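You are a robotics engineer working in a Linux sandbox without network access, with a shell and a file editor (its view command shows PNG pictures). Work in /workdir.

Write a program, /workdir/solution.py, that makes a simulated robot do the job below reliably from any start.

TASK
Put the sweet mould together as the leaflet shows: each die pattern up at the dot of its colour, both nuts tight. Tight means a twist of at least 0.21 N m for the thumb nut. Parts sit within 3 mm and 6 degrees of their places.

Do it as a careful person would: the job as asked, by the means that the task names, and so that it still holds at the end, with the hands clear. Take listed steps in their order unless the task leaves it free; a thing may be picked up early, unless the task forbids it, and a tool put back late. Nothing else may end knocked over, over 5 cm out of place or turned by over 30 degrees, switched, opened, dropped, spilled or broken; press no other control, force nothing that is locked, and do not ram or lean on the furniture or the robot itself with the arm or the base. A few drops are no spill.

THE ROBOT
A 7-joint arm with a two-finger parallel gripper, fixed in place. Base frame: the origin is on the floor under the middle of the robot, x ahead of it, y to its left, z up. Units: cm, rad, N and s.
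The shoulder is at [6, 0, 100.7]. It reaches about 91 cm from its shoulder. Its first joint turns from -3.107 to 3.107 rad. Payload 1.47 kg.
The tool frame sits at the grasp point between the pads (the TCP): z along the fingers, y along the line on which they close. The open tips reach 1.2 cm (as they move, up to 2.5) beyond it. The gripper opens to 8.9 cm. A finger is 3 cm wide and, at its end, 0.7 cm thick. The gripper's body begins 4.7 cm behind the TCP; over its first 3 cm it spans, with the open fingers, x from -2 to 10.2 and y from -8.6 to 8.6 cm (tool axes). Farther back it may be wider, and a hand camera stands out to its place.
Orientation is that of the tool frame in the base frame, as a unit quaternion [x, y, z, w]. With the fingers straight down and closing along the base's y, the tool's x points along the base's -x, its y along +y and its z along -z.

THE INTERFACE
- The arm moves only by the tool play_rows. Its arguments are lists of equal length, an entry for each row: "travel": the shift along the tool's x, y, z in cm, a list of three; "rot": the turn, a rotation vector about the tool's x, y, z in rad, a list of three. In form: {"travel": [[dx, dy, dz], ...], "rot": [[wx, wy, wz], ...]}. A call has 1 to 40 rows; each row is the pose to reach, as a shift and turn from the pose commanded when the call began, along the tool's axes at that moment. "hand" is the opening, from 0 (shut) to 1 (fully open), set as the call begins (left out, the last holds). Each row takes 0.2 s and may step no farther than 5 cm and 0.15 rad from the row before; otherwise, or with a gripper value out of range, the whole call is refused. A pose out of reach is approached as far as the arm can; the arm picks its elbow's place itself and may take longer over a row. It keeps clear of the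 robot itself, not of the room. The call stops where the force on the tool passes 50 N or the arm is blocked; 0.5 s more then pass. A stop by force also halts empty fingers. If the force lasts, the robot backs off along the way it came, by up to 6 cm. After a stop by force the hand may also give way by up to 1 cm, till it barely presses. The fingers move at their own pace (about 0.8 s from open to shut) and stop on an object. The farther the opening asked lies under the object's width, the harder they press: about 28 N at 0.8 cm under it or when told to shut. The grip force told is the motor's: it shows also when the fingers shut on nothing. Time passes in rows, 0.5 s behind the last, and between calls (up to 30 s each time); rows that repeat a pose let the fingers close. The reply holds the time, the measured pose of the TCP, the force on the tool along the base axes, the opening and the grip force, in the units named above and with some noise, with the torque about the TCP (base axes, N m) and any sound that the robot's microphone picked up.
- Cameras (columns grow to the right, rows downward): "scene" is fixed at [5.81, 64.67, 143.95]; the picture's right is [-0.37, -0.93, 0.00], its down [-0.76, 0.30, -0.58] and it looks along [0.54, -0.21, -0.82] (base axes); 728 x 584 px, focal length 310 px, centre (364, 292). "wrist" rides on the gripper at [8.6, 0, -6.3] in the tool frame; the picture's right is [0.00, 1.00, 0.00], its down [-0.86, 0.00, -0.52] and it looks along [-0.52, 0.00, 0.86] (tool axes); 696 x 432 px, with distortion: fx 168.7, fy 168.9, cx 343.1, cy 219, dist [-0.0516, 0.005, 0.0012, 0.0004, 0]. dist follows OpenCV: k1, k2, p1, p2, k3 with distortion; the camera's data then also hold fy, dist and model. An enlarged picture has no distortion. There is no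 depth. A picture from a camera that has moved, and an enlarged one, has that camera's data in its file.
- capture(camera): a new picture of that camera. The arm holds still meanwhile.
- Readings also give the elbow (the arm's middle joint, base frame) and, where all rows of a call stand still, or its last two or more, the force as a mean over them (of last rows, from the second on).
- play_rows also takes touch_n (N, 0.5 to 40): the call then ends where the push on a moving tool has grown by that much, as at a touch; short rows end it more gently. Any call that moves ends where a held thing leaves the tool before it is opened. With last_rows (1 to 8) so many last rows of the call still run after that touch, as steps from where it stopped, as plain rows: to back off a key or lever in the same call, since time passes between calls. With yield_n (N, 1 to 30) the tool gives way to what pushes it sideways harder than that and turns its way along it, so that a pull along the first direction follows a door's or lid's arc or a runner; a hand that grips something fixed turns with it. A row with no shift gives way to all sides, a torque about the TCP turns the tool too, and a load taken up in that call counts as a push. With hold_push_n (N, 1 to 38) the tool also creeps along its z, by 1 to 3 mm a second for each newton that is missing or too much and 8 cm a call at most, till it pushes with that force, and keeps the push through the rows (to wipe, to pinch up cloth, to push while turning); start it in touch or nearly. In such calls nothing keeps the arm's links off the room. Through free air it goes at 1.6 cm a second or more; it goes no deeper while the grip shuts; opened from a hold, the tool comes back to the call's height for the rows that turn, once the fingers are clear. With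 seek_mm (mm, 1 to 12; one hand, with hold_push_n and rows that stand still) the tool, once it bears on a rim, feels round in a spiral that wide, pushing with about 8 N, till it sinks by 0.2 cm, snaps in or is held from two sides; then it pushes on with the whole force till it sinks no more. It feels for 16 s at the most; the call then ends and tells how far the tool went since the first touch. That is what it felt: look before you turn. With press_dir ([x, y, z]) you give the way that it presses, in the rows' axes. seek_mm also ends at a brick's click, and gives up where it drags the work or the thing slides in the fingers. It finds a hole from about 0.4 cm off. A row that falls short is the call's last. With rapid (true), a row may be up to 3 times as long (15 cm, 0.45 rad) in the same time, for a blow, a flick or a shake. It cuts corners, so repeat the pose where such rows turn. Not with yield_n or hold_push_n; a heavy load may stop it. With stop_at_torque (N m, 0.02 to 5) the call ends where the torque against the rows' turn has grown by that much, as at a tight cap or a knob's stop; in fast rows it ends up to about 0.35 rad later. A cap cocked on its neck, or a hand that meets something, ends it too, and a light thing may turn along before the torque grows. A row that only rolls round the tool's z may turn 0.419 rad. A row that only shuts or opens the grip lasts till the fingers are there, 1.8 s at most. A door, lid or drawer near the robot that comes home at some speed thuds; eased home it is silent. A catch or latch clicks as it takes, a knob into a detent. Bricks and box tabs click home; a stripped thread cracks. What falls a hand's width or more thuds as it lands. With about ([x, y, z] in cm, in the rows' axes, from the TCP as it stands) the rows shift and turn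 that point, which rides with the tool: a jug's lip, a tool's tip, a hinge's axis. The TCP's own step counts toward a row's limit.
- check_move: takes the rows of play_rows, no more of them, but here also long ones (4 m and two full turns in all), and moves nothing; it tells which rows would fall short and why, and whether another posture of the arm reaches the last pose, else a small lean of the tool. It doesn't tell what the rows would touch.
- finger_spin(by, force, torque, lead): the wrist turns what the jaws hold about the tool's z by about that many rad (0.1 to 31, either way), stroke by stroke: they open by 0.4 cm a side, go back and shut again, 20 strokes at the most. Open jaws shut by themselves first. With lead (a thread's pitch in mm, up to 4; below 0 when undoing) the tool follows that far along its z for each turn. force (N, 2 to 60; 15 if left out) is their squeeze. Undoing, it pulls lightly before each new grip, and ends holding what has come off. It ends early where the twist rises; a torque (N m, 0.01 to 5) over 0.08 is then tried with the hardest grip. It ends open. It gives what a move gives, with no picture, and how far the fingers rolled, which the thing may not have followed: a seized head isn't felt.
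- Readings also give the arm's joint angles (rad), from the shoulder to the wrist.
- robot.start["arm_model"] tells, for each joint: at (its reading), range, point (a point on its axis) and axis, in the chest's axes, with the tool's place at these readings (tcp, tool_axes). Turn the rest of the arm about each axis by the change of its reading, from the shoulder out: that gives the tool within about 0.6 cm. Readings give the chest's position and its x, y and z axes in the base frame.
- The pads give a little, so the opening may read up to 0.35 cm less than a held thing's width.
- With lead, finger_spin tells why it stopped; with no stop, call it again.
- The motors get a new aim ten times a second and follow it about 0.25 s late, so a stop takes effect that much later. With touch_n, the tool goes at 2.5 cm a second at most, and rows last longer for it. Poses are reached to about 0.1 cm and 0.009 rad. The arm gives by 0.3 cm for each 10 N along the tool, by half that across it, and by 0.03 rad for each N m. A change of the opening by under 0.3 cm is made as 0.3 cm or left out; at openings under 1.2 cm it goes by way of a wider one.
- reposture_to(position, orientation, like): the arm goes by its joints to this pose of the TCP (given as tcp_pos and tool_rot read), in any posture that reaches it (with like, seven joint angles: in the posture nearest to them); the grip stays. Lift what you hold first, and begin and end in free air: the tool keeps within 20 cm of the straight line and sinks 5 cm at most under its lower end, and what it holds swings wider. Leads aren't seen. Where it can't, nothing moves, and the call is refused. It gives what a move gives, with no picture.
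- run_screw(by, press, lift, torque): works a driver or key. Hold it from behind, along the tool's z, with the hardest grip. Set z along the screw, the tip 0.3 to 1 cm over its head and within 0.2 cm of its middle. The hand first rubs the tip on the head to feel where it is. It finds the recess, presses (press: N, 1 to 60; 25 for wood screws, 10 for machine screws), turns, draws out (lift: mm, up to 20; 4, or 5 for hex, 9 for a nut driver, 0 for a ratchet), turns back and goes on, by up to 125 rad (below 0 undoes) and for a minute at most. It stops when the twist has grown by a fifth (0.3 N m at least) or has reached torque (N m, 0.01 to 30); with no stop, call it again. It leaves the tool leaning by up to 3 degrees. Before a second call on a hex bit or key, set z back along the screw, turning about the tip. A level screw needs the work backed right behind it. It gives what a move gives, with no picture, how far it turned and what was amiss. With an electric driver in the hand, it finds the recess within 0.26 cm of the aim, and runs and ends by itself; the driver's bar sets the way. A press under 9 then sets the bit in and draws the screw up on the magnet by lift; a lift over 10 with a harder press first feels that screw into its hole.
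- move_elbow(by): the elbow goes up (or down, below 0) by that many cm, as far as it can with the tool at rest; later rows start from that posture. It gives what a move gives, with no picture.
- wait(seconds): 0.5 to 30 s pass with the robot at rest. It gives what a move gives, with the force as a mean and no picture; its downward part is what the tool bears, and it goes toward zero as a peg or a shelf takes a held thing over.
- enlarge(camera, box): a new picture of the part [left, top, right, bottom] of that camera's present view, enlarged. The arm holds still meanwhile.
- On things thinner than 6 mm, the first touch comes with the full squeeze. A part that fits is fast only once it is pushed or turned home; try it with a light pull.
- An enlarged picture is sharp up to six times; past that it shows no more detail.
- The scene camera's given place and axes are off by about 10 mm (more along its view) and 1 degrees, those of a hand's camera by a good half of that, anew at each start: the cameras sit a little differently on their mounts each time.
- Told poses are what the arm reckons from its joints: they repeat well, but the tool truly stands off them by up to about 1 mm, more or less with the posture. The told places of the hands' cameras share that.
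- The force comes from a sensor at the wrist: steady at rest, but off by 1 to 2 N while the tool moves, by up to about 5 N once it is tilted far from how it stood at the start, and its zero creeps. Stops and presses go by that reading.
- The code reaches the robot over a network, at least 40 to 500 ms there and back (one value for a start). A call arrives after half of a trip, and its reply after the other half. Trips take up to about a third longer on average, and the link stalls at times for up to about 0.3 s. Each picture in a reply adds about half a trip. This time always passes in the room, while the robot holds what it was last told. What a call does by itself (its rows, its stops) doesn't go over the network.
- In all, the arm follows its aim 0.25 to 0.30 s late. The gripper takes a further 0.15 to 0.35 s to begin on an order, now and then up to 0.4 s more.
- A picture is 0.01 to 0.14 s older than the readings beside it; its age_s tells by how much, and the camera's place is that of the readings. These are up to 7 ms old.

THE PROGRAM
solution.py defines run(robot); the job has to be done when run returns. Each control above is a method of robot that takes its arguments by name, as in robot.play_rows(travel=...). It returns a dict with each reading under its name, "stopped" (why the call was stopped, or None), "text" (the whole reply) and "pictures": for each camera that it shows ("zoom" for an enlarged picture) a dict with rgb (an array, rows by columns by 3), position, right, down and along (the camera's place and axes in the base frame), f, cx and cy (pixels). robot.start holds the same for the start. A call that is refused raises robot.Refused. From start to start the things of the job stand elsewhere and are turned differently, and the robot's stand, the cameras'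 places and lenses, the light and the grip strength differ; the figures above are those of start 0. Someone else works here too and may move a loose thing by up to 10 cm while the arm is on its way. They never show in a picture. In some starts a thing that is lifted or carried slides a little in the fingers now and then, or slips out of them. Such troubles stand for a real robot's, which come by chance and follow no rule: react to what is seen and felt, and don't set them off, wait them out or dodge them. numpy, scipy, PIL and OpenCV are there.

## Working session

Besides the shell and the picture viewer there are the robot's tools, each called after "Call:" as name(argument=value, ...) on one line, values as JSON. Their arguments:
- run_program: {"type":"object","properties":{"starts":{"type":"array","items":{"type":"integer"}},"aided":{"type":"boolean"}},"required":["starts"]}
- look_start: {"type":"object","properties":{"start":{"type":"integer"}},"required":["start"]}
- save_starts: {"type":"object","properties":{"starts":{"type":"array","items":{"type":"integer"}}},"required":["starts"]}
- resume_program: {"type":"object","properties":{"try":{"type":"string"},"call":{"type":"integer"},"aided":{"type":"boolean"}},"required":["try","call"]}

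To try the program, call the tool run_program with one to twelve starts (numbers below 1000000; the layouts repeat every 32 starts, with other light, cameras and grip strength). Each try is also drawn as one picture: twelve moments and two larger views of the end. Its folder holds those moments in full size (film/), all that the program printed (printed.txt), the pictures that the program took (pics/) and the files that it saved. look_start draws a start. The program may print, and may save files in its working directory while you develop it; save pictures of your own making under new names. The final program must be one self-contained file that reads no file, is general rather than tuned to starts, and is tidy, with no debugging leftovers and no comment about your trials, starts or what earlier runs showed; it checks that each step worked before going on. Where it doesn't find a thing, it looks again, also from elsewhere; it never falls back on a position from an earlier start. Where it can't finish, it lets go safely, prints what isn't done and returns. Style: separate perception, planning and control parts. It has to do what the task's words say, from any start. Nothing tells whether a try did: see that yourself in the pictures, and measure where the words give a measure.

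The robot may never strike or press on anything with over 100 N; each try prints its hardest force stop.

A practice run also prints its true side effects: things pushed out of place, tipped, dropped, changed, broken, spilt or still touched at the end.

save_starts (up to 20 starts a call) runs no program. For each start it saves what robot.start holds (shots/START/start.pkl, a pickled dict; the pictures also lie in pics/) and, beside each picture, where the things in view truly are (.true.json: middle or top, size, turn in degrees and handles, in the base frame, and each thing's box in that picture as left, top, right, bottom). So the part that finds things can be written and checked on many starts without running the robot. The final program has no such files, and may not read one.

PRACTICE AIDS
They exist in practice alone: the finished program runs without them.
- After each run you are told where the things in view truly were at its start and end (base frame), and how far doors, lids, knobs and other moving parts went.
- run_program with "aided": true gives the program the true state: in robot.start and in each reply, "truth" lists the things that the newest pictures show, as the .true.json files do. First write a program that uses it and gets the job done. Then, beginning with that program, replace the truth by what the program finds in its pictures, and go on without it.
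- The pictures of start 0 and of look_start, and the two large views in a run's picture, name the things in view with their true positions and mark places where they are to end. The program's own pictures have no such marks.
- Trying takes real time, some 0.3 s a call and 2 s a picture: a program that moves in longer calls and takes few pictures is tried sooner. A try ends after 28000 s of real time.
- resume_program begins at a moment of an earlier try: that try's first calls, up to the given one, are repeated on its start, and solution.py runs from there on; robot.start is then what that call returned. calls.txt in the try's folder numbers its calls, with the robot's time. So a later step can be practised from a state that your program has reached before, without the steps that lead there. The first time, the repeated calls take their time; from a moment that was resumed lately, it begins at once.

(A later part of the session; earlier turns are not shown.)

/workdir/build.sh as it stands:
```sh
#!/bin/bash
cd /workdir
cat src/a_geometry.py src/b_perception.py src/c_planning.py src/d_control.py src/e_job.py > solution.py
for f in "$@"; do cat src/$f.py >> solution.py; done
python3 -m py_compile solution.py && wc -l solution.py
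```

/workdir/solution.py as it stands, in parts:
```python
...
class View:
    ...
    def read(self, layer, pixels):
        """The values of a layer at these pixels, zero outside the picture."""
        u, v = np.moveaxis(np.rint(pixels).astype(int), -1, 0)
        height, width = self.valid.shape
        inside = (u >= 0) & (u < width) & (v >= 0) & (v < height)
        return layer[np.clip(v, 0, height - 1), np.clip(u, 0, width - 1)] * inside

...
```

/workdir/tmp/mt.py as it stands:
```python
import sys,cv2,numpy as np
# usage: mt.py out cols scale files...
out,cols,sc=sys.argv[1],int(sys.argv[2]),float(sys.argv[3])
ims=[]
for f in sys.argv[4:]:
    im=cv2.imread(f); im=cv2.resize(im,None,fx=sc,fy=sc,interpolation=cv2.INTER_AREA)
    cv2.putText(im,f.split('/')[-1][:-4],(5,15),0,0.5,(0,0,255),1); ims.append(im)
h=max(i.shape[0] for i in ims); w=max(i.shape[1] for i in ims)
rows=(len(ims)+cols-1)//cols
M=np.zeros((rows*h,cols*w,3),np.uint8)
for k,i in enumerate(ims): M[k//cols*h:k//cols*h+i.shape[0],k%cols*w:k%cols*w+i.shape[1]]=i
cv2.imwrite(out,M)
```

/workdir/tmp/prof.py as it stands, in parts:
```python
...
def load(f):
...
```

Call:
run_program(starts=[39,38,34,36,40,44,45,64,69,73], aided=true)

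```text
start 39: the program ran to its end; ended at 850 s after 562 calls; force stops 0; side effects: none; picture: runs/028_start39/film.png
truly, at the start (base frame, cm): pink die middle [12.2, 44.9, 75.4], turned -89.0 degrees; green die middle [26.2, 54.3, 75.4], turned 60.0 degrees; yellow die middle [29.3, 62.7, 75.4], turned -66.0 degrees; mould plate middle [27.9, 30.5, 75.5], turned -41.0 degrees; wooden pusher middle [44.0, 19.6, 76.8], turned 29.0 degrees; wooden pusher middle [73.8, 17.8, 76.8], turned 83.0 degrees; wooden pusher middle [59.8, 23.1, 76.8], turned 78.0 degrees; thumb nut middle [48.9, 11.6, 74.9], turned -114.0 degrees; thumb nut middle [52.6, 19.0, 74.9], turned 60.0 degrees
truly, at the end (base frame, cm): mould plate middle [42.2, 37.3, 78.3], turned -45.0 degrees; wooden pusher middle [38.3, 41.2, 81.1], turned 59.0 degrees; wooden pusher middle [46.1, 33.4, 81.1], turned 114.0 degrees; wooden pusher middle [42.2, 37.3, 81.1], turned 92.0 degrees; thumb nut middle [49.6, 29.8, 80.7], turned -115.0 degrees; thumb nut middle [34.8, 44.7, 80.7], turned 107.0 degrees; mould leaflet middle [65.2, 50.8, 87.3], turned -41.0 degrees
Done: the mould is put together.

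start 38: the program ran to its end; ended at 1372 s after 644 calls; force stops 0; side effects: none; picture: runs/028_start38/film.png
truly, at the start (base frame, cm): pink die middle [36.6, 40.3, 75.4], turned 139.0 degrees; green die middle [41.9, 14.9, 75.4], turned -99.0 degrees; yellow die middle [47.4, 30.7, 75.4], turned 104.0 degrees; mould plate middle [62.1, 14.6, 75.5], turned 91.0 degrees; wooden pusher middle [57.7, -19.3, 76.8], turned 117.0 degrees; wooden pusher middle [49.7, -8.5, 76.8], turned 63.0 degrees; wooden pusher middle [39.9, -15.6, 76.8], turned -108.0 degrees; thumb nut middle [38.3, -6.1, 74.9], turned -111.0 degrees; thumb nut middle [40.0, -28.9, 74.9], turned 55.0 degrees
truly, at the end (base frame, cm): mould plate middle [51.2, 11.5, 78.3], turned 90.0 degrees; wooden pusher middle [51.2, 6.1, 81.1], turned 147.0 degrees; wooden pusher middle [51.2, 17.0, 81.1], turned 111.0 degrees; wooden pusher middle [51.2, 11.5, 81.1], turned -64.0 degrees; thumb nut middle [51.2, 22.0, 80.7], turned 179.0 degrees; thumb nut middle [51.2, 1.0, 80.7], turned 85.0 degrees; mould leaflet middle [79.4, 9.0, 87.3], turned -92.0 degrees
fitting the pink die: it isn't where it was
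putting on thumb nut 1: the arm was stopped: stopped in row 16: the held thing left the tool; the commanded pose is now the measured one
fitting pusher 1: it can't be made out in the fingers
Done: the mould is put together.

start 34: the program ran to its end; ended at 874 s after 545 calls; force stops 0; side effects: none; picture: runs/028_start34/film.png
truly, at the start (base frame, cm): pink die middle [52.0, 52.1, 75.4], turned 113.0 degrees; green die middle [50.2, 44.6, 75.4], turned -114.0 degrees; yellow die middle [63.1, 40.6, 75.4], turned -18.0 degrees; mould plate middle [46.9, 23.0, 75.5], turned -101.0 degrees; wooden pusher middle [60.2, -10.2, 76.8], turned 25.0 degrees; wooden pusher middle [60.2, 0.5, 76.8], turned -58.0 degrees; wooden pusher middle [46.6, 4.8, 76.8], turned -31.0 degrees; thumb nut middle [51.7, -6.7, 74.9], turned -15.0 degrees; thumb nut middle [52.0, -11.9, 74.9], turned 90.0 degrees
truly, at the end (base frame, cm): mould plate middle [61.3, 21.5, 78.3], turned -90.0 degrees; wooden pusher middle [61.3, 16.1, 81.1], turned 55.0 degrees; wooden pusher middle [61.2, 27.1, 81.1], turned -28.0 degrees; wooden pusher middle [61.3, 21.6, 81.1], turned -16.0 degrees; thumb nut middle [61.2, 32.0, 80.7], turned -14.0 degrees; thumb nut middle [61.2, 11.0, 80.7], turned 119.0 degrees; mould leaflet middle [83.9, 13.4, 87.3], turned -75.0 degrees
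fitting the plate: it isn't where it was
Done: the mould is put together.

start 36: the program ran to its end; ended at 938 s after 544 calls; force stops 0; side effects: none; picture: runs/028_start36/film.png
truly, at the start (base frame, cm): pink die middle [-1.7, 67.1, 75.4], turned -95.0 degrees; green die middle [7.5, 63.7, 75.4], turned 73.0 degrees; yellow die middle [17.6, 78.7, 75.4], turned -160.0 degrees; mould plate middle [18.2, 48.9, 75.5], turned 124.0 degrees; wooden pusher middle [55.5, 31.1, 76.8], turned -172.0 degrees; wooden pusher middle [30.8, 34.0, 76.8], turned -173.0 degrees; wooden pusher middle [55.6, 41.8, 76.8], turned 158.0 degrees; thumb nut middle [41.3, 37.0, 74.9], turned -16.0 degrees; thumb nut middle [47.1, 23.9, 74.9], turned -76.0 degrees
truly, at the end (base frame, cm): mould plate middle [31.7, 55.0, 78.3], turned 135.0 degrees; wooden pusher middle [35.5, 51.1, 81.1], turned -142.0 degrees; wooden pusher middle [27.7, 58.9, 81.1], turned -158.0 degrees; wooden pusher middle [31.6, 54.9, 81.1], turned -173.0 degrees; thumb nut middle [24.2, 62.4, 80.7], turned 0.0 degrees; thumb nut middle [39.0, 47.5, 80.7], turned -60.0 degrees
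Done: the mould is put together.

start 40: the program ran to its end; ended at 914 s after 531 calls; force stops 0; side effects: none; picture: runs/028_start40/film.png
truly, at the start (base frame, cm): pink die middle [12.7, 55.5, 75.4], turned 28.0 degrees; green die middle [20.8, 47.4, 75.4], turned -45.0 degrees; yellow die middle [27.3, 67.2, 75.4], turned 42.0 degrees; mould plate middle [34.3, 38.2, 75.5], turned -43.0 degrees; wooden pusher middle [43.5, 58.1, 76.8], turned -35.0 degrees; wooden pusher middle [56.5, 23.1, 76.8], turned -7.0 degrees; wooden pusher middle [54.2, 44.6, 76.8], turned -121.0 degrees; thumb nut middle [36.9, 25.6, 74.9], turned 90.0 degrees; thumb nut middle [47.6, 27.7, 74.9], turned 31.0 degrees
truly, at the end (base frame, cm): mould plate middle [38.7, 47.9, 78.3], turned -45.0 degrees; wooden pusher middle [34.9, 51.8, 81.1], turned -35.0 degrees; wooden pusher middle [42.6, 44.0, 81.1], turned 23.0 degrees; wooden pusher middle [38.7, 47.9, 81.1], turned -106.0 degrees; thumb nut middle [31.3, 55.3, 80.7], turned 104.0 degrees; thumb nut middle [46.1, 40.4, 80.7], turned 32.0 degrees
Done: the mould is put together.

start 44: the program ran to its end; ended at 958 s after 568 calls; force stops 0; side effects: none; picture: runs/028_start44/film.png
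truly, at the start (base frame, cm): pink die middle [47.8, 54.6, 75.4], turned 158.0 degrees; green die middle [60.2, 46.9, 75.4], turned 136.0 degrees; yellow die middle [61.9, 36.8, 75.4], turned -32.0 degrees; mould plate middle [48.2, 12.3, 75.5], turned 104.0 degrees; wooden pusher middle [65.2, -17.8, 76.8], turned 69.0 degrees; wooden pusher middle [49.1, -10.5, 76.8], turned -34.0 degrees; wooden pusher middle [72.7, 18.3, 76.8], turned -148.0 degrees; thumb nut middle [59.3, -3.0, 74.9], turned -33.0 degrees; thumb nut middle [56.5, -15.5, 74.9], turned 114.0 degrees
truly, at the end (base frame, cm): mould plate middle [61.3, 16.5, 78.3], turned 90.0 degrees; wooden pusher middle [61.2, 11.0, 81.1], turned 99.0 degrees; wooden pusher middle [61.3, 16.6, 81.1], turned -3.0 degrees; wooden pusher middle [61.3, 22.1, 81.1], turned -147.0 degrees; thumb nut middle [61.2, 27.0, 80.7], turned -18.0 degrees; thumb nut middle [61.2, 6.0, 80.7], turned 114.0 degrees
Done: the mould is put together.

start 45: the program ran to its end; ended at 1084 s after 535 calls; force stops 0; side effects: none; picture: runs/028_start45/film.png
truly, at the start (base frame, cm): pink die middle [24.6, 61.8, 75.4], turned 152.0 degrees; green die middle [17.6, 55.8, 75.4], turned 146.0 degrees; yellow die middle [34.3, 62.1, 75.4], turned -70.0 degrees; mould plate middle [33.8, 37.8, 75.5], turned -47.0 degrees; wooden pusher middle [55.0, 43.6, 76.8], turned -34.0 degrees; wooden pusher middle [49.6, 26.1, 76.8], turned -27.0 degrees; wooden pusher middle [73.8, 28.6, 76.8], turned -132.0 degrees; thumb nut middle [58.9, 36.1, 74.9], turned -19.0 degrees; thumb nut middle [54.5, 8.9, 74.9], turned 169.0 degrees
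truly, at the end (base frame, cm): mould plate middle [42.2, 44.3, 78.3], turned -45.0 degrees; wooden pusher middle [38.4, 48.3, 81.1], turned -33.0 degrees; wooden pusher middle [42.3, 44.4, 81.1], turned -12.0 degrees; wooden pusher middle [46.1, 40.5, 81.1], turned -117.0 degrees; thumb nut middle [34.8, 51.8, 80.7], turned -32.0 degrees; thumb nut middle [49.6, 36.9, 80.7], turned -177.0 degrees
Done: the mould is put together.

start 64: the program ran to its end; ended at 1030 s after 564 calls; force stops 0; side effects: none; picture: runs/028_start64/film.png
truly, at the start (base frame, cm): pink die middle [15.1, 68.2, 75.4], turned 107.0 degrees; green die middle [19.3, 60.4, 75.4], turned 157.0 degrees; yellow die middle [27.2, 77.0, 75.4], turned 145.0 degrees; mould plate middle [50.9, 53.1, 75.5], turned -45.0 degrees; wooden pusher middle [28.9, 42.5, 76.8], turned 39.0 degrees; wooden pusher middle [46.5, 30.4, 76.8], turned 79.0 degrees; wooden pusher middle [62.0, 21.6, 76.8], turned 124.0 degrees; thumb nut middle [50.5, 36.0, 74.9], turned -123.0 degrees; thumb nut middle [54.9, 26.7, 74.9], turned 144.0 degrees
truly, at the end (base frame, cm): mould plate middle [42.2, 51.5, 78.3], turned -45.0 degrees; wooden pusher middle [38.3, 55.3, 81.1], turned 39.0 degrees; wooden pusher middle [42.2, 51.4, 81.1], turned 94.0 degrees; wooden pusher middle [46.1, 47.6, 81.1], turned 153.0 degrees; thumb nut middle [34.8, 58.8, 80.7], turned -92.0 degrees; thumb nut middle [49.6, 44.0, 80.7], turned 144.0 degrees
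Done: the mould is put together.

start 69: the program ran to its end; ended at 931 s after 599 calls; force stops 0; side effects: none; picture: runs/028_start69/film.png
truly, at the start (base frame, cm): pink die middle [7.5, 64.7, 75.4], turned -77.0 degrees; green die middle [16.8, 51.6, 75.4], turned 155.0 degrees; yellow die middle [20.3, 60.1, 75.4], turned 96.0 degrees; mould plate middle [32.5, 35.4, 75.5], turned -21.0 degrees; wooden pusher middle [40.8, 20.6, 76.8], turned 129.0 degrees; wooden pusher middle [66.9, 27.4, 76.8], turned -161.0 degrees; wooden pusher middle [54.7, 40.4, 76.8], turned 74.0 degrees; thumb nut middle [47.8, 23.2, 74.9], turned -138.0 degrees; thumb nut middle [55.2, 15.4, 74.9], turned -173.0 degrees
truly, at the end (base frame, cm): mould plate middle [38.7, 47.9, 78.3], turned -45.0 degrees; wooden pusher middle [38.7, 48.0, 81.1], turned 158.0 degrees; wooden pusher middle [42.6, 44.0, 81.1], turned -131.0 degrees; wooden pusher middle [34.8, 51.8, 81.1], turned 74.0 degrees; thumb nut middle [31.3, 55.3, 80.7], turned -179.0 degrees; thumb nut middle [46.1, 40.4, 80.7], turned -161.0 degrees
fitting the green die: it isn't where it was
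putting on thumb nut 1: the arm was stopped: stopped in row 1: the held thing left the tool; the commanded pose is now the measured one
Done: the mould is put together.

start 73: the program ran to its end; ended at 986 s after 564 calls; force stops 0; side effects: none; picture: runs/028_start73/film.png
truly, at the start (base frame, cm): pink die middle [10.3, 64.1, 75.4], turned -46.0 degrees; green die middle [19.9, 53.8, 75.4], turned -144.0 degrees; yellow die middle [29.5, 70.0, 75.4], turned -18.0 degrees; mould plate middle [34.0, 36.6, 75.5], turned -40.0 degrees; wooden pusher middle [52.8, 31.3, 76.8], turned 20.0 degrees; wooden pusher middle [51.9, 49.8, 76.8], turned 165.0 degrees; wooden pusher middle [62.9, 16.6, 76.8], turned -9.0 degrees; thumb nut middle [43.2, 19.4, 74.9], turned -90.0 degrees; thumb nut middle [52.5, 22.4, 74.9], turned -180.0 degrees
truly, at the end (base frame, cm): mould plate middle [38.7, 47.9, 78.3], turned -45.0 degrees; wooden pusher middle [38.6, 48.0, 81.1], turned 34.0 degrees; wooden pusher middle [34.8, 51.9, 81.1], turned -179.0 degrees; wooden pusher middle [42.5, 44.1, 81.1], turned 21.0 degrees; thumb nut middle [31.3, 55.3, 80.7], turned -61.0 degrees; thumb nut middle [46.1, 40.4, 80.7], turned 180.0 degrees
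fitting the plate: it can't be made out in the fingers
Done: the mould is put together.
```

```bash
cd /workdir; grep -h "  tighten cpu" runs/028*/log.txt | awk '{printf "%.3f ", $4}'; echo; grep -c UNWIND runs/028*/log.txt | tr '\n' ' '; echo; grep -h SHORT runs/028*/log.txt; grep -c feel_round runs/028*/log.txt | tr '\n' ' '; echo; for s in 38 73; do grep -n "made out" -B16 runs/028_start$s/log.txt | head -22| cut -c1-190; done
```

```text
0.300 0.310 0.293 0.292 0.285 0.305 0.255 0.260 0.282 0.285 0.295 0.318 0.305 0.307 0.285 0.312 0.305 0.318 0.325 0.295 
runs/028_start34/log.txt:1 runs/028_start36/log.txt:0 runs/028_start38/log.txt:4 runs/028_start39/log.txt:1 runs/028_start40/log.txt:1 runs/028_start44/log.txt:3 runs/028_start45/log.txt:1 runs/028_start64/log.txt:4 runs/028_start69/log.txt:1 runs/028_start73/log.txt:2 
runs/028_start34/log.txt:1 runs/028_start36/log.txt:0 runs/028_start38/log.txt:0 runs/028_start39/log.txt:1 runs/028_start40/log.txt:0 runs/028_start44/log.txt:2 runs/028_start45/log.txt:0 runs/028_start64/log.txt:0 runs/028_start69/log.txt:0 runs/028_start73/log.txt:1 
427-  route cpu 0.1 None
428-  see d055_finds_pusher.jpg OK 0.73 [49.82  -8.679 76.76 ] lean 0.000 truth-err [ 0.12 -0.18 -0.04] tilt 0
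429-  settle 0.01
430-  play ['play', 'feel_down'] t 1088.3 [49.859 -8.663 82.646] F [-0.5, 0.0, 0.0] Tz 0.02 w 3.81 g 0.1 q7 -1.3  []
431-  see d056_finds_pusher.jpg OK 0.71 [49.828 -8.656 76.76 ] lean 0.000 truth-err [ 0.13 -0.16 -0.04] tilt 0
432-  settle 0.05
433-  play ['play', 'feel_down'] t 1093.4 [49.799 -8.693 79.956] F [-0.6, 0.1, 0.0] Tz 0.01 w 3.81 g 0.0 q7 -1.332  []
434-  play ['play', 'set_opening'] t 1095.3 [49.809 -8.693 79.986] F [-0.5, 0.0, 0.4] Tz 0.01 w 2.4 g 27.8 q7 -1.339  []
435-  see d057_finds_pusher.jpg OK 0.67 [49.833 -8.655 76.76 ] lean 0.000 truth-err [ 0.13 -0.16 -0.04] tilt 0
436-  pick cpu 0.4 [0.029 0.013 5.956]
437-route t 1095.3 pusher[49.833 -8.655 76.76 ]
438-  route cpu 5.0 n 28 top 8.9 bow 12.0
439-set_down t 1112.1
440-line_up t 1112.1
441-  see d058_inhand.jpg NO 0.05 [51.407 16.887 85.595] lean 0.005 truth-err [0.31 1.39 0.69] tilt 37
442-  inhand change [0. 0. 0.] [0. 0. 0.]
443:line_up MISHAP it can't be made out in the fingers
444:set_down MISHAP it can't be made out in the fingers
445:install MISHAP it can't be made out in the fingers
161-  route cpu 0.1 None
162-  see d032_finds_plate.jpg OK 0.93 [33.882 36.294 75.297] lean 0.000 truth-err [-0.12 -0.31 -0.2 ] tilt 0
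163-  settle 0.04
164-  play ['play', 'feel_down'] t 259.7 [33.825 36.271 79.62 ] F [-0.6, -0.2, 0.2] Tz 0.01 w 6.85 g 0.1 q7 -1.688  []
165-  see d033_finds_plate.jpg OK 0.92 [33.87  36.312 75.297] lean 0.000 truth-err [-0.13 -0.29 -0.2 ] tilt 0
166-  settle 0.03
167-  play ['play', 'feel_down'] t 263.9 [33.883 36.265 76.924] F [-0.4, -0.1, 0.3] Tz 0.0 w 6.85 g 0.0 q7 -1.733  []
168-  play ['play', 'set_opening'] t 265.9 [33.883 36.285 76.964] F [-1.0, -0.8, 0.8] Tz -0.04 w 5.4 g 28.0 q7 -1.731  []
169-  see d034_finds_plate.jpg OK 0.87 [33.793 36.252 75.297] lean 0.000 truth-err [-0.11 -0.25 -0.2 ] tilt 0
170-  pick cpu 0.7 [ 0.036 -0.069  3.157]
171-route t 265.9 plate[33.793 36.252 75.297]
172-  route cpu 2.0 n 12 top 8.7 bow 3.0
173-set_down t 274.6
174-line_up t 274.6
175-  see d035_inhand.jpg NO 0.11 [38.408 47.607 84.023] lean 0.002 truth-err [-1.09  0.71  1.02] tilt 0
176-  inhand change [0. 0. 0.] [0. 0. 0.]
177:line_up MISHAP it can't be made out in the fingers
178:set_down MISHAP it can't be made out in the fingers
179:install MISHAP it can't be made out in the fingers
```

```bash
cd /workdir; python3 - <<'E'
import cv2,numpy as np
ims=[cv2.imread(n) for n in ('runs/028_start38/d058_inhand.jpg','runs/028_start73/d035_inhand.jpg')]
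ims=[cv2.resize(i,(700,int(i.shape[0]*700/i.shape[1]))) for i in ims]
h=max(i.shape[0] for i in ims); ims=[np.pad(i,((0,h-i.shape[0]),(0,0),(0,0))) for i in ims]
cv2.imwrite('tmp/m.jpg',np.hstack(ims[:2]))
E
sed -n 445,500p runs/028_start38/log.txt | cut -c1-200; echo; sed -n 179,205p runs/028_start73/log.txt | cut -c1-200; grep -n "tighten t" -A40 runs/028_start39/log.txt | grep -v "^.*settle" | head -60 | cut -c1-150
```

```text
install MISHAP it can't be made out in the fingers
let_go t 1112.1
route t 1112.1 pusher[51.407 16.887 85.595]
  route cpu 1.9 n 26 top 0.1 bow 15.3
  play ['play', 'feel_down'] t 1126.9 [41.383 16.819 81.081] F [-0.8, 0.2, 0.6] Tz 0.0 w 2.32 g 27.4 q7 -1.129 stopped in row 3: the force on the tool changed by as much as was aske []
  play ['play', 'set_opening'] t 1128.5 [41.393 16.819 81.081] F [-0.6, 0.1, 0.0] Tz 0.0 w 3.81 g 0.0 q7 -1.129  []
install t 1128.5 pusher[51.381 16.878 81.16 ]
route t 1128.5
  route cpu 0.1 None
survey t 1135.1
route t 1135.1
  route cpu 0.0 None
route t 1141.2
  route cpu 0.1 None
  survey cpu 3.1 pusher[ 57.9 -19.4]:0.75 pusher[41.  13.3]:0.71 pusher[ 40.  -15.8]:0.67
route t 1148.9
  route cpu 0.1 None
route t 1158.1
  route cpu 0.1 None
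route t 1162.9
  route cpu 0.1 None
  identify d059_identify cpu 16.6 guess [41.025 13.329 76.76 ] 0.71 lean 0 -> [41.066 13.335 76.76 ] 0.67 lean 0 truth-err [ 0.17 -0.06 -0.04] tilt 0
  changes d060_changes [49.9 -9.2] [41.  13.6] [ 89.5 -11.1] [ 89.3 -16.1] [28.8 52.5]
transfer t 1167.8 pusher[41.066 13.335 76.76 ]
  transfer cpu 0.3 w 2.4 open 3.8 twists -1.94 -1.93 reach 34.7
pick t 1167.8 pusher[41.066 13.335 76.76 ]
route t 1167.8
  route cpu 0.1 None
  see d061_finds_pusher.jpg OK 0.65 [41.059 13.339 76.76 ] lean 0.000 truth-err [ 0.16 -0.06 -0.04] tilt 0
  settle 0.06
  play ['play', 'feel_down'] t 1198.0 [41.003 13.333 82.716] F [-0.6, -0.1, 0.1] Tz 0.02 w 3.81 g 0.0 q7 1.876  []
  see d062_finds_pusher.jpg OK 0.72 [41.081 13.322 76.76 ] lean 0.000 truth-err [ 0.18 -0.08 -0.04] tilt 0
  settle 0.02
  play ['play', 'feel_down'] t 1203.1 [41.022 13.354 79.984] F [-0.4, 0.0, 0.0] Tz 0.01 w 3.81 g 0.1 q7 1.948  []
  play ['play', 'set_opening'] t 1204.9 [41.052 13.334 79.894] F [-0.6, -0.1, 0.4] Tz 0.02 w 2.35 g 28.0 q7 1.951  []
  see d063_finds_pusher.jpg OK 0.64 [41.006 13.303 76.76 ] lean 0.000 truth-err [ 0.21 -0.1  -0.04] tilt 0
  pick cpu 0.5 [0.034 0.003 5.862]
route t 1204.9 pusher[41.006 13.303 76.76 ]
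  route cpu 1.7 n 11 top 8.9 bow 3.3
set_down t 1213.9
line_up t 1213.9
  see d064_inhand.jpg OK 0.69 [51.384 16.752 85.715] lean 0.003 truth-err [ 0.18 -0.15  0.01] tilt 0
  inhand change [-0.032  0.01   0.025] [-0.003 -0.001  0.   ]
  settle 0.07 0.06 0.06 0.08
  see d065_inhand.jpg OK 0.68 [51.426 16.962 82.901] lean 0.002 truth-err [ 0.23 -0.14  0.  ] tilt 0
  inhand change [ 0.    -0.003  0.004] [ 0.001 -0.     0.   ]
  settle 0.05
  see d066_inhand.jpg OK 0.67 [51.314 16.921 82.872] lean 0.003 truth-err [ 0.21 -0.08 -0.03] tilt 0
  inhand change [ 0.001  0.002 -0.002] [-0. -0. -0.]
  line_up cpu 0.8 (array([0.002, 0.011, 5.89 ]), array([-0.073,  0.047,  1.713]))
  play ['play', 'feel_down'] t 1231.0 [51.411 16.875 84.262] F [-0.6, -0.1, 0.5] Tz 0.02 w 2.35 g 27.5 q7 2.087 stopped in row 18: the force on the tool changed by as much as was ask []
  play ['play', 'set_opening'] t 1232.6 [51.411 16.875 84.262] F [-0.6, -0.1, 0.0] Tz 0.02 w 3.81 g 0.0 q7 2.087  []
  see d067_measure_pusher.jpg OK 0.75 [51.394 16.872 81.139] lean 0.000 truth-err [ 0.19 -0.13  0.04] tilt 0
install t 1234.7 pusher[51.369 11.378 81.16 ]
route t 1234.7
  route cpu 0.1 None

install MISHAP it can't be made out in the fingers
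let_go t 274.6
route t 274.6 plate[38.408 47.607 84.023]
  route cpu 2.0 n 11 top -0.0 bow 0.0
  play ['play', 'feel_down'] t 284.0 [31.001 40.127 78.29 ] F [-0.3, -0.1, -1.6] Tz 0.0 w 5.4 g 27.7 q7 -1.534 stopped in row 4: the force on the tool changed by as much as was aske []
  play ['play', 'set_opening'] t 285.3 [30.931 40.107 78.28 ] F [-0.4, -0.1, 0.4] Tz -0.01 w 6.76 g 0.1 q7 -1.532  []
install t 285.3 plate[38.523 47.695 78.097]
route t 285.3
  route cpu 0.1 None
survey t 291.4
route t 291.4
  route cpu 0.0 None
route t 295.4
  route cpu 0.1 None
  survey cpu 5.3 plate[31.9 39.2]:0.94 thumb nut[43.1 19.1]:0.91 thumb nut[52.4 22.1]:0.90 pusher[52.7 31. ]:0.76 pusher[51.8 49.5]:0.74 pusher[62.9 16.2]:0.72
  changes d036_changes [28.4 44.1] [29.2 41.1] [32.7 39.7] [24.2 47.9] [36.5 35.4]
transfer t 302.2 plate[31.878 39.215 75.297]
  transfer cpu 0.4 w 5.4 open 6.8 twists 1.36 1.38 reach 25.5
pick t 302.2 plate[31.878 39.215 75.297]
route t 302.2
  route cpu 0.1 None
  see d037_finds_plate.jpg OK 0.93 [31.88  39.159 75.297] lean 0.000 truth-err [-0.12 -0.24 -0.2 ] tilt 0
  settle 0.08 0.04
  play ['play', 'feel_down'] t 317.9 [31.874 39.097 79.662] F [-0.6, 0.0, 0.1] Tz 0.01 w 6.8 g 0.1 q7 -1.501  []
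  see d038_finds_plate.jpg OK 0.93 [31.862 39.171 75.297] lean 0.000 truth-err [-0.14 -0.23 -0.2 ] tilt 0
  settle 0.06 0.06 0.07 0.07
  play ['play', 'feel_down'] t 326.5 [31.882 39.162 76.916] F [-0.3, -0.3, 0.0] Tz 0.01 w 6.8 g 0.0 q7 -1.534  []
245:tighten t 440.5 thumb nut[34.792 44.756 80.741]
247-  play ['play', 'set_opening'] t 446.4 [34.814 44.788 82.84 ] F [1.3, 1.6, -0.2] Tz 0.0 w 2.95 g 20.9 q7 -1.651  []
248-  play ['play', 'set_opening'] t 471.6 [34.804 44.798 82.83 ] F [0.0, -0.1, -0.2] Tz 0.02 w 3.67 g 0.0 q7 -0.668  []
249-  tighten cpu 0.1 0.255
250-  see d039_measure_nut.jpg OK 0.88 [34.792 44.766 80.7  ] lean 0.000 truth-err [-0.01  0.07  0.  ] tilt 0
251-install t 473.2 thumb nut[49.674 29.94  81.478]
252-route t 473.2
253-  route cpu 0.1 None
254-transfer t 478.1 thumb nut[49.059 11.626 74.928]
255-  transfer cpu 0.5 w 3.0 open 4.3 twists 1.83 1.76 reach 27.9
256-pick t 478.1 thumb nut[49.059 11.626 74.928]
257-route t 478.1
258-  route cpu 0.1 None
259-UNWIND [ 48.506  11.621 112.131] [1.794, -0.483, -1.168, 1.702, -0.445, 1.634, -1.457] -> [0.305, -0.115, -0.04, 1.726, -0.005, 1.531, -1.831] Non
260-route t 489.1
261-  route cpu 0.0 None
262-  see d040_finds_nut.jpg OK 0.93 [48.953 11.646 74.928] lean 0.000 truth-err [0.05 0.05 0.03] tilt 0
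264-  play ['play', 'feel_down'] t 499.1 [48.992 11.668 78.985] F [-0.4, 0.0, 0.1] Tz 0.02 w 4.37 g 0.1 q7 -1.841  []
265-  see d041_finds_nut.jpg OK 0.94 [48.979 11.657 74.928] lean 0.000 truth-err [0.08 0.06 0.03] tilt 0
267-  play ['play', 'feel_down'] t 505.3 [48.955 11.663 77.009] F [-0.5, -0.3, 0.1] Tz 0.02 w 4.37 g 0.0 q7 -1.841  []
268-  play ['play', 'set_opening'] t 506.6 [48.945 11.663 76.989] F [-0.3, -0.1, 0.1] Tz 0.02 w 2.95 g 20.9 q7 -1.841  []
269-  see d042_finds_nut.jpg OK 0.85 [48.944 11.63  74.928] lean 0.000 truth-err [0.04 0.03 0.03] tilt 0
270-  pick cpu 0.4 [-0.028  0.032  2.93 ]
271-route t 506.6 thumb nut[48.944 11.63  74.928]
272-  route cpu 3.9 n 16 top 8.7 bow 3.0
273-set_down t 517.8
274-line_up t 517.8
275-  see d043_inhand.jpg OK 0.81 [49.757 30.048 83.714] lean 0.002 truth-err [0.06 0.15 0.01] tilt 0
276-  inhand change [ 0.006  0.003 -0.03 ] [ 0.001 -0.001  0.   ]
278-  see d044_inhand.jpg OK 0.85 [49.681 29.98  82.727] lean 0.002 truth-err [-0.02  0.08  0.03] tilt 0
279-  inhand change [ 0.005 -0.004 -0.003] [ 0.001 -0.    -0.   ]
280-  line_up cpu 0.3 (array([-0.017,  0.031,  2.897]), array([0.007, 0.041, 1.249]))
281-  play ['play', 'feel_down'] t 524.3 [49.595 29.946 83.554] F [-0.2, -0.3, -0.1] Tz 0.01 w 2.95 g 20.5 q7 -1.709 stopped in row 13: the force on t
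282-  play ['play', 'set_opening'] t 525.5 [49.605 29.946 83.554] F [0.0, -0.1, -0.1] Tz 0.02 w 4.39 g 0.0 q7 -1.709  []
283-  see d045_measure_nut.jpg OK 0.88 [49.688 29.959 81.494] lean 0.000 truth-err [0.09 0.16 0.09] tilt 0
284-screw_down t 527.1 thumb nut[49.674 29.94  81.478]
285-stroke_range t 527.1 thumb nut[49.674 29.94  81.478]
--
343:tighten t 680.3 thumb nut[49.674 29.94  80.741]
345-  play ['play', 'set_opening'] t 686.1 [49.665 29.906 82.874] F [0.6, 0.2, 0.4] Tz 0.02 w 3.0 g 21.4 q7 -1.447  []
346-  play ['play', 'set_opening'] t 711.8 [49.635 29.896 82.844] F [-0.1, -0.1, 0.3] Tz 0.01 w 3.64 g 0.0 q7 -0.464  []
347-  tighten cpu 0.1 0.26
348-  see d046_measure_nut.jpg OK 0.88 [49.66  29.93  80.753] lean 0.000 truth-err [0.06 0.13 0.05] tilt 0
349-install t 713.4 pusher[38.335 41.228 81.178]
350-route t 713.4
351-  route cpu 0.1 None
352-transfer t 718.3 pusher[44.138 19.72  76.778]
353-  transfer cpu 0.4 w 2.4 open 3.8 twists 1.36 1.45 reach 29.3
354-pick t 718.3 pusher[44.138 19.72  76.778]
355-route t 718.3
356-  route cpu 0.1 None
357-  see d047_finds_pusher.jpg OK 0.78 [44.063 19.721 76.778] lean 0.000 truth-err [ 0.06  0.12 -0.02] tilt 0
359-  play ['play', 'feel_down'] t 726.8 [44.097 19.68  82.736] F [-0.2, -0.2, 0.6] Tz 0.01 w 3.79 g 0.0 q7 -1.405  []
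360-  see d048_finds_pusher.jpg OK 0.79 [44.042 19.715 76.778] lean 0.000 truth-err [ 0.04  0.11 -0.02] tilt 0
362-  play ['play', 'feel_down'] t 730.4 [44.056 19.698 79.926] F [0.0, -0.2, 0.5] Tz 0.01 w 3.79 g 0.0 q7 -1.436  []
363-  play ['play', 'set_opening'] t 731.8 [44.046 19.698 79.936] F [-0.2, -0.2, 0.8] Tz 0.01 w 2.33 g 20.1 q7 -1.436  []
364-  see d049_finds_pusher.jpg OK 0.62 [44.077 19.743 76.778] lean 0.000 truth-err [-0.02  0.14 -0.02] tilt 0
365-  pick cpu 0.4 [0.01  0.036 5.928]
366-route t 731.8 pusher[44.077 19.743 76.778]
367-  route cpu 5.7 n 30 top 8.5 bow 15.4
```

View /workdir/tmp/m.jpg

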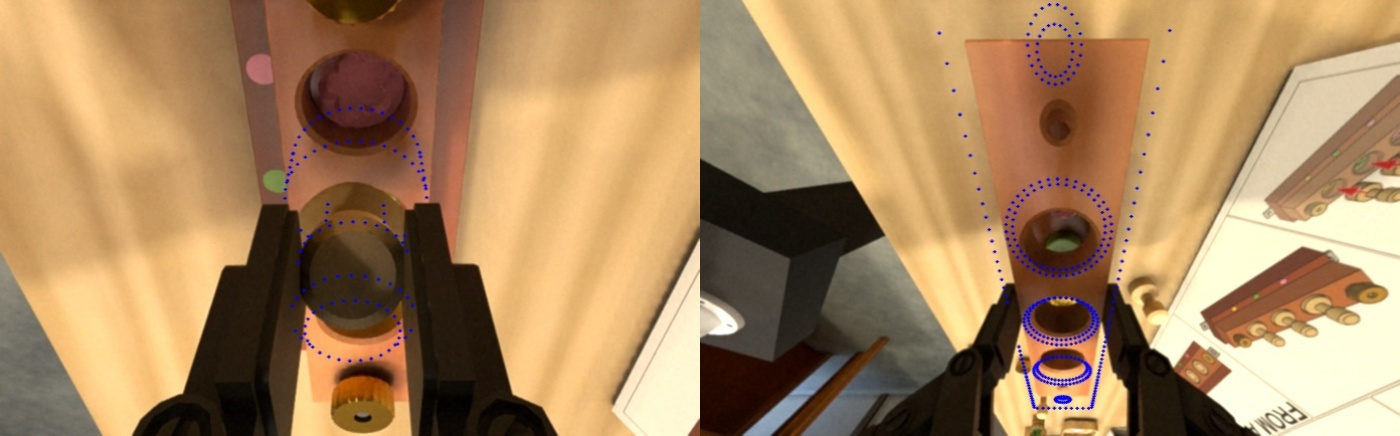

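```bash
cd /workdir; for d in runs/0*_start*; do [ -f $d/log.txt ] || continue; g=$(grep "set_opening" $d/log.txt | grep -o " g [0-9.]*" | awk '$2>10{s+=$2;n++} END{if(n)printf "%.1f", s/n}'); t=$(grep -h "  tighten cpu" $d/log.txt | awk '{printf "%.3f ", $4}'); echo "$g $(basename $d) $t"; done | sort -n | head -14; grep -h "play" runs/02[5-8]*/log.txt | grep -v "\[\]$" | grep -o "\['[^']*'\]$" | sort | uniq -c | head
```

```text
 004_start1 
 005_start1 
 006_start1 
 007_start1 
 008_start1 
 009_start1 
 010_start1 
 011_start0 
 012_start1 
 012_start10 
 012_start12 
 012_start13 
 012_start14 
 012_start2 
```

```bash
cd /workdir; for d in runs/0*_start*; do [ -f $d/log.txt ] || continue; g=$(grep "set_opening" $d/log.txt | grep -o " g [0-9.]*" | awk '$2>10{s+=$2;n++} END{if(n)printf "%.1f", s/n}'); t=$(grep -h "  tighten cpu" $d/log.txt | awk '{printf "%.3f ", $4}'); [ -n "$g" ] && echo "$g $(basename $d) $t"; done | sort -n | awk '!s[substr($2,5)]++' | head -24; grep -h "  play" runs/02[5-8]*/log.txt | grep -v "\[\]$" | cut -c1-30,120-300 | head
```

```text
19.9 013_start1 
20.5 021_start39 0.250 0.280 
21.9 015_start2 
22.9 018_start40 0.270 0.278 
23.9 027_start47 0.275 0.285 
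24.6 019_start13 
25.9 019_start33 
26.6 025_start35 
26.7 021_start45 
27.2 014_start3 
27.2 024_start42 0.295 0.312 
27.3 021_start34 0.343 0.303 
27.4 020_start11 0.290 0.317 
27.4 024_start36 0.303 0.285 
27.8 015_start4 
27.8 015_start7 
27.8 018_start15 0.328 0.315 
27.8 025_start37 0.310 0.307 
27.8 025_start38 0.315 0.300 
27.8 028_start44 0.295 0.318 
27.9 014_start8 
27.9 015_start0 
27.9 015_start5 
27.9 015_start6 
```

Call:
save_starts(starts=[96,97,98,99,100,101,102,103,104,105,106,107,108,109,110,111,128,129,130,131])

```text
shots/96: start.pkl, pics/000_scene.true.json, pics/000_wrist.true.json
shots/97: start.pkl, pics/000_scene.true.json, pics/000_wrist.true.json
shots/98: start.pkl, pics/000_scene.true.json, pics/000_wrist.true.json
shots/99: start.pkl, pics/000_scene.true.json, pics/000_wrist.true.json
shots/100: start.pkl, pics/000_scene.true.json, pics/000_wrist.true.json
shots/101: start.pkl, pics/000_scene.true.json, pics/000_wrist.true.json
shots/102: start.pkl, pics/000_scene.true.json, pics/000_wrist.true.json
shots/103: start.pkl, pics/000_scene.true.json, pics/000_wrist.true.json
shots/104: start.pkl, pics/000_scene.true.json, pics/000_wrist.true.json
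shots/105: start.pkl, pics/000_scene.true.json, pics/000_wrist.true.json
shots/106: start.pkl, pics/000_scene.true.json, pics/000_wrist.true.json
shots/107: start.pkl, pics/000_scene.true.json, pics/000_wrist.true.json
shots/108: start.pkl, pics/000_scene.true.json, pics/000_wrist.true.json
shots/109: start.pkl, pics/000_scene.true.json, pics/000_wrist.true.json
shots/110: start.pkl, pics/000_scene.true.json, pics/000_wrist.true.json
shots/111: start.pkl, pics/000_scene.true.json, pics/000_wrist.true.json
shots/128: start.pkl, pics/000_scene.true.json, pics/000_wrist.true.json
shots/129: start.pkl, pics/000_scene.true.json, pics/000_wrist.true.json
shots/130: start.pkl, pics/000_scene.true.json, pics/000_wrist.true.json
shots/131: start.pkl, pics/000_scene.true.json, pics/000_wrist.true.json
```

Call:
save_starts(starts=[132,133,134,135,136,137,138,139,140,141,142,143,162,166,172,163,164,171,175,167])

```text
shots/132: start.pkl, pics/000_scene.true.json, pics/000_wrist.true.json
shots/133: start.pkl, pics/000_scene.true.json, pics/000_wrist.true.json
shots/134: start.pkl, pics/000_scene.true.json, pics/000_wrist.true.json
shots/135: start.pkl, pics/000_scene.true.json, pics/000_wrist.true.json
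shots/136: start.pkl, pics/000_scene.true.json, pics/000_wrist.true.json
shots/137: start.pkl, pics/000_scene.true.json, pics/000_wrist.true.json
shots/138: start.pkl, pics/000_scene.true.json, pics/000_wrist.true.json
shots/139: start.pkl, pics/000_scene.true.json, pics/000_wrist.true.json
shots/140: start.pkl, pics/000_scene.true.json, pics/000_wrist.true.json
shots/141: start.pkl, pics/000_scene.true.json, pics/000_wrist.true.json
shots/142: start.pkl, pics/000_scene.true.json, pics/000_wrist.true.json
shots/143: start.pkl, pics/000_scene.true.json, pics/000_wrist.true.json
shots/162: start.pkl, pics/000_scene.true.json, pics/000_wrist.true.json
shots/166: start.pkl, pics/000_scene.true.json, pics/000_wrist.true.json
shots/172: start.pkl, pics/000_scene.true.json, pics/000_wrist.true.json
shots/163: start.pkl, pics/000_scene.true.json, pics/000_wrist.true.json
shots/164: start.pkl, pics/000_scene.true.json, pics/000_wrist.true.json
shots/171: start.pkl, pics/000_scene.true.json, pics/000_wrist.true.json
shots/175: start.pkl, pics/000_scene.true.json, pics/000_wrist.true.json
shots/167: start.pkl, pics/000_scene.true.json, pics/000_wrist.true.json
```

```bash
cd /workdir; python3 - <<'E'
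import json,glob,numpy as np,os
for s in sorted(int(x) for x in os.listdir('shots')):
    T={}
    for f in glob.glob(f'shots/{s}/pics/*.true.json'):
        J=json.load(open(f)); J=J if isinstance(J,list) else J.get('things',J)
        for t in J:
            c=t.get('centre') or t.get('middle')
            if c: T[(t['name'],tuple(c))]=t
    kit=[np.array(c) for (n,c) in T if any(k in n for k in('die','plate','pusher','nut'))]
    for (n,c),t in T.items():
        if not any(k in n for k in('die','plate','pusher','nut','leaflet')):
            print(s,s%32,n,c,t.get('size'),'nearest %.1f'%min(np.linalg.norm((k-c)[:2]) for k in kit))
E
python3 tmp/mt.py tmp/m.jpg 4 0.55 shots/{96,98,99,100,102,107,108,130,131,134,139,140}/pics/000_scene.png
```

```text
2 2 bamboo posy (53.2, -37.5, 79.1) [3.6, 3.6, 10.1] nearest 25.6
4 4 bamboo posy (67.7, 7.6, 79.1) [3.6, 3.6, 10.1] nearest 26.3
11 11 bamboo posy (67.7, -6.6, 79.1) [3.6, 3.6, 10.1] nearest 29.7
100 4 bamboo posy (67.7, 7.6, 79.1) [3.6, 3.6, 10.1] nearest 26.3
100 4 offering dish (81.1, 11.1, 75.3) [10.4, 10.4, 2.6] nearest 32.5
100 4 wooden pedestal (74.7, -2.3, 76.4) [5.6, 5.6, 4.8] nearest 38.1
110 14 bamboo posy (60.6, 7.6, 79.1) [3.6, 3.6, 10.1] nearest 17.7
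143 15 bamboo posy (71.2, -10.1, 79.1) [3.6, 3.6, 10.1] nearest 21.7
163 3 bamboo posy (64.1, 4.0, 79.1) [3.6, 3.6, 10.1] nearest 30.8
167 7 bamboo posy (78.3, -10.1, 79.1) [3.6, 3.6, 10.1] nearest 28.3
172 12 bamboo posy (53.2, -42.5, 79.1) [3.6, 3.6, 10.1] nearest 27.2
```

View /workdir/tmp/m.jpg

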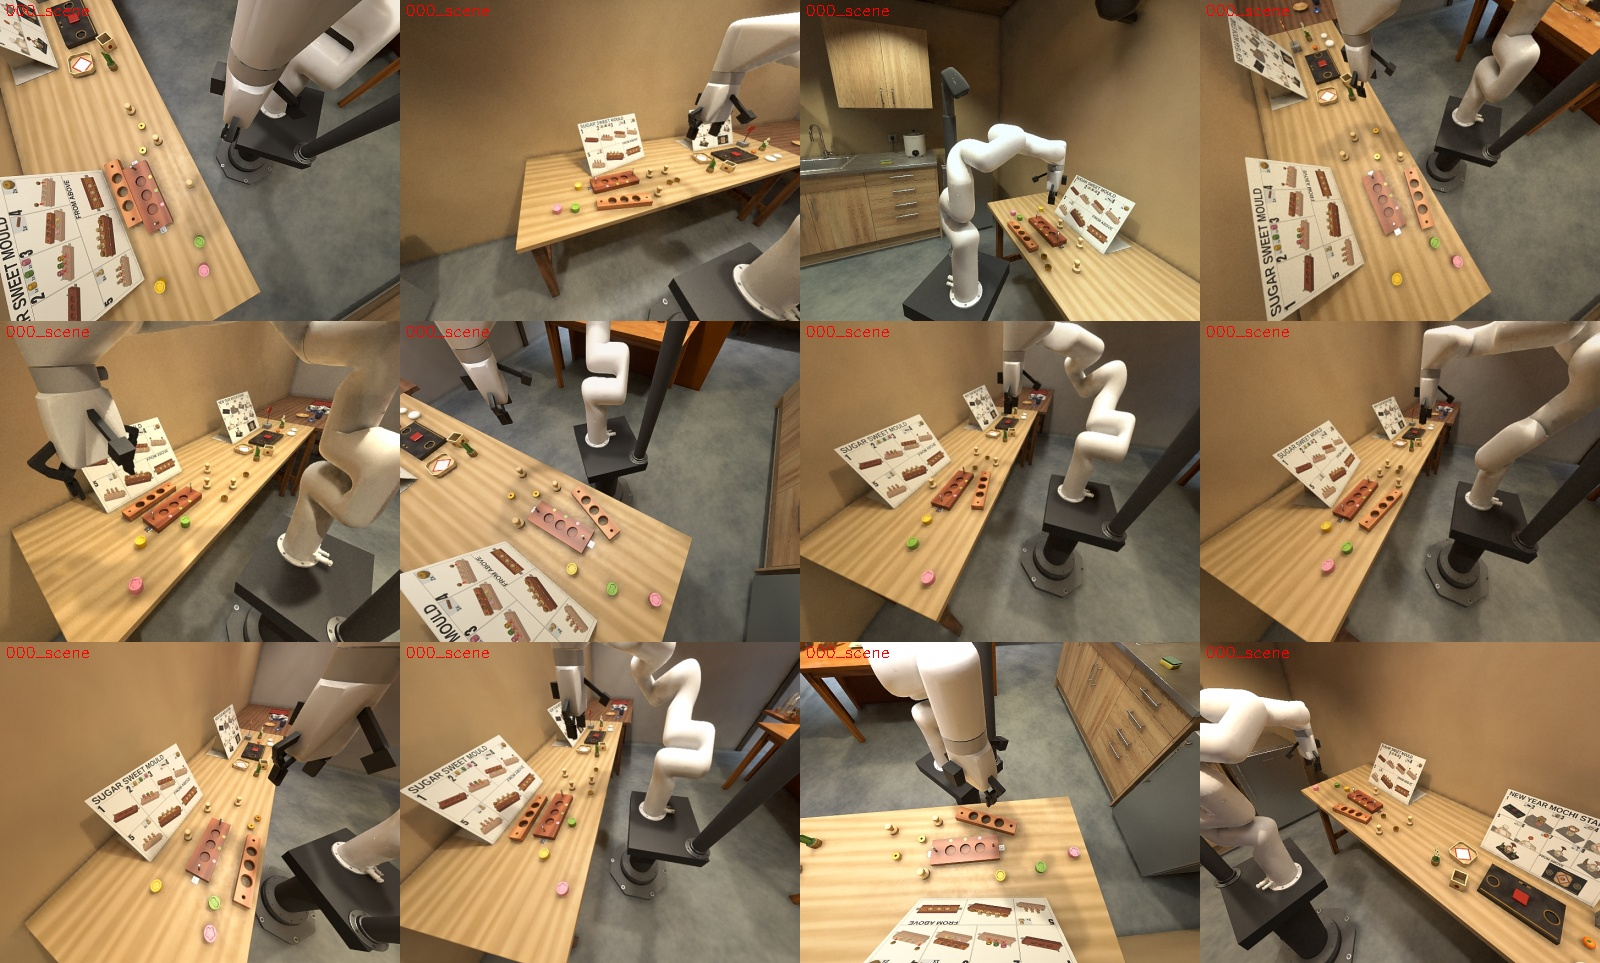

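```bash
cd /workdir; ./build.sh; python3 -m pyflakes solution.py 2>&1 | head; awk 'length>120{print FILENAME":"FNR": "length": "$0}' src/[a-e]_*.py; python3 - <<'E'
import ast,re,collections
src=open('solution.py').read(); t=ast.parse(src)
names=set()
for n in ast.walk(t):
    if isinstance(n,(ast.FunctionDef,ast.ClassDef)): names.add(n.name)
    elif isinstance(n,ast.Name) and isinstance(n.ctx,ast.Store): names.add(n.id)
    elif isinstance(n,ast.Attribute) and isinstance(n.ctx,ast.Store): names.add(n.attr)
    elif isinstance(n,ast.arg): names.add(n.arg)
print([n for n in names if len(re.findall(r'\b'+n+r'\b',src))<2])
for f in ast.walk(t):
    if isinstance(f,ast.FunctionDef):
        st={n.id for n in ast.walk(f) if isinstance(n,ast.Name) and isinstance(n.ctx,ast.Store)}|{a.arg for a in f.args.args}
        ld={n.id for n in ast.walk(f) if isinstance(n,ast.Name) and isinstance(n.ctx,ast.Load)}
        if u:=st-ld-{'_','self'}: print(f.name,u)
E
```

```text
1682 solution.py
python3.13: No module named pyflakes
src/a_geometry.py:194: 123:         return np.vstack([segment(left, right, 1.0)] + [segment(end, end + 16 * self.slope, 1.0) for end in (left, right)])
src/b_perception.py:79: 122:         lens = [np.array([[f, 0, x], [0, f, y], [0, 0, 1]]) for f, (x, y) in ((view.focal, view.centre), (focal, centre))]
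src/b_perception.py:82: 122:         image, weight = (cv2.warpPerspective(layer, warp, (pixels, pixels), flags=cv2.WARP_INVERSE_MAP | cv2.INTER_LINEAR)
src/b_perception.py:89: 124:     return View(total / np.maximum(weights, 1e-3)[..., None], camera, ORIGIN, focal, centre, view.tool, view.opening, valid)
src/b_perception.py:220: 122:     response = cv2.filter2D(top.field.real.copy(), -1, kernel.real) + cv2.filter2D(top.field.imag.copy(), -1, kernel.imag)
src/b_perception.py:437: 125:     return best_fit(tumbled_guesses(part, [view], spots) + resting_guesses(part, [view], spot, table_z), [view], (), table_z)
src/b_perception.py:451: 122:     votes = [sum((depth - LEAST_RELIEF) * max(0, facing - 0.3) for depth, facing in (relief(end, view) for view in views))
src/c_planning.py:175: 122:                 cost = 1 / room + 1 / reach_left + max(0, abs(twist) - 1.9) + 0.01 * camera_out + (np.pi - tool.lean) ** 2
src/c_planning.py:237: 123:                 if transfer := self.best_transfer(part, goal, usable, CROSSWISE if np.sin(left) > 0.8 else ALL_ROUND[::2]):
src/c_planning.py:246: 127:         curve = start.p + s * s * (3 - 2 * s) * (goal.p - start.p) + 3 * s * (1 - s) * ((1 - s) * bows[0] + s * bows[1]) * left
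src/c_planning.py:289: 144:                 cost += heights.max() - max(start.p[2], goal.p[2]) + (0.25 * step * np.sum(heights - min(start.p[2], goal.p[2])) if load else 0)
src/c_planning.py:304: 121:                 return twists[list(max(spans, key=lambda span: 3 * (span[0] - span[1]) - abs(twists[list(span)]).max()))]
src/d_control.py:41: 126:                                             rot=[Rotation.from_matrix(row.R).as_rotvec().tolist() for row in rows], **options)
src/d_control.py:71: 122:                                                orientation=Rotation.from_matrix(target.R).as_quat().tolist(), like=joints)
src/e_job.py:68: 130:         return overhead(tiles, table_z, tiles[0].camera.p + 6 * unit((tiles[0].camera.p - self.planner.shoulder) * (1, 1, 0)), 56)
src/e_job.py:93: 133:         near, far = sorted(base.pose.apply([(x, 0, BASE.height) for x in STUDS]), key=lambda stud: side * self.planner.azimuth(stud))
src/e_job.py:170: 126:             if part := next((part for part in found if part and part.kind == kind and not overlaps(part, world.loose)), None):
src/e_job.py:177: 121:         if self.missing() or not all(locate(part.at(part.pose), top, world.things(but=part), 0.4) for part in world.loose
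src/e_job.py:188: 125:         found = locate(seen, view, self.world.things(but=part), reach) and np.linalg.norm(seen.middle - part.middle) < leeway
['__mul__']
edges {'eye'}
```

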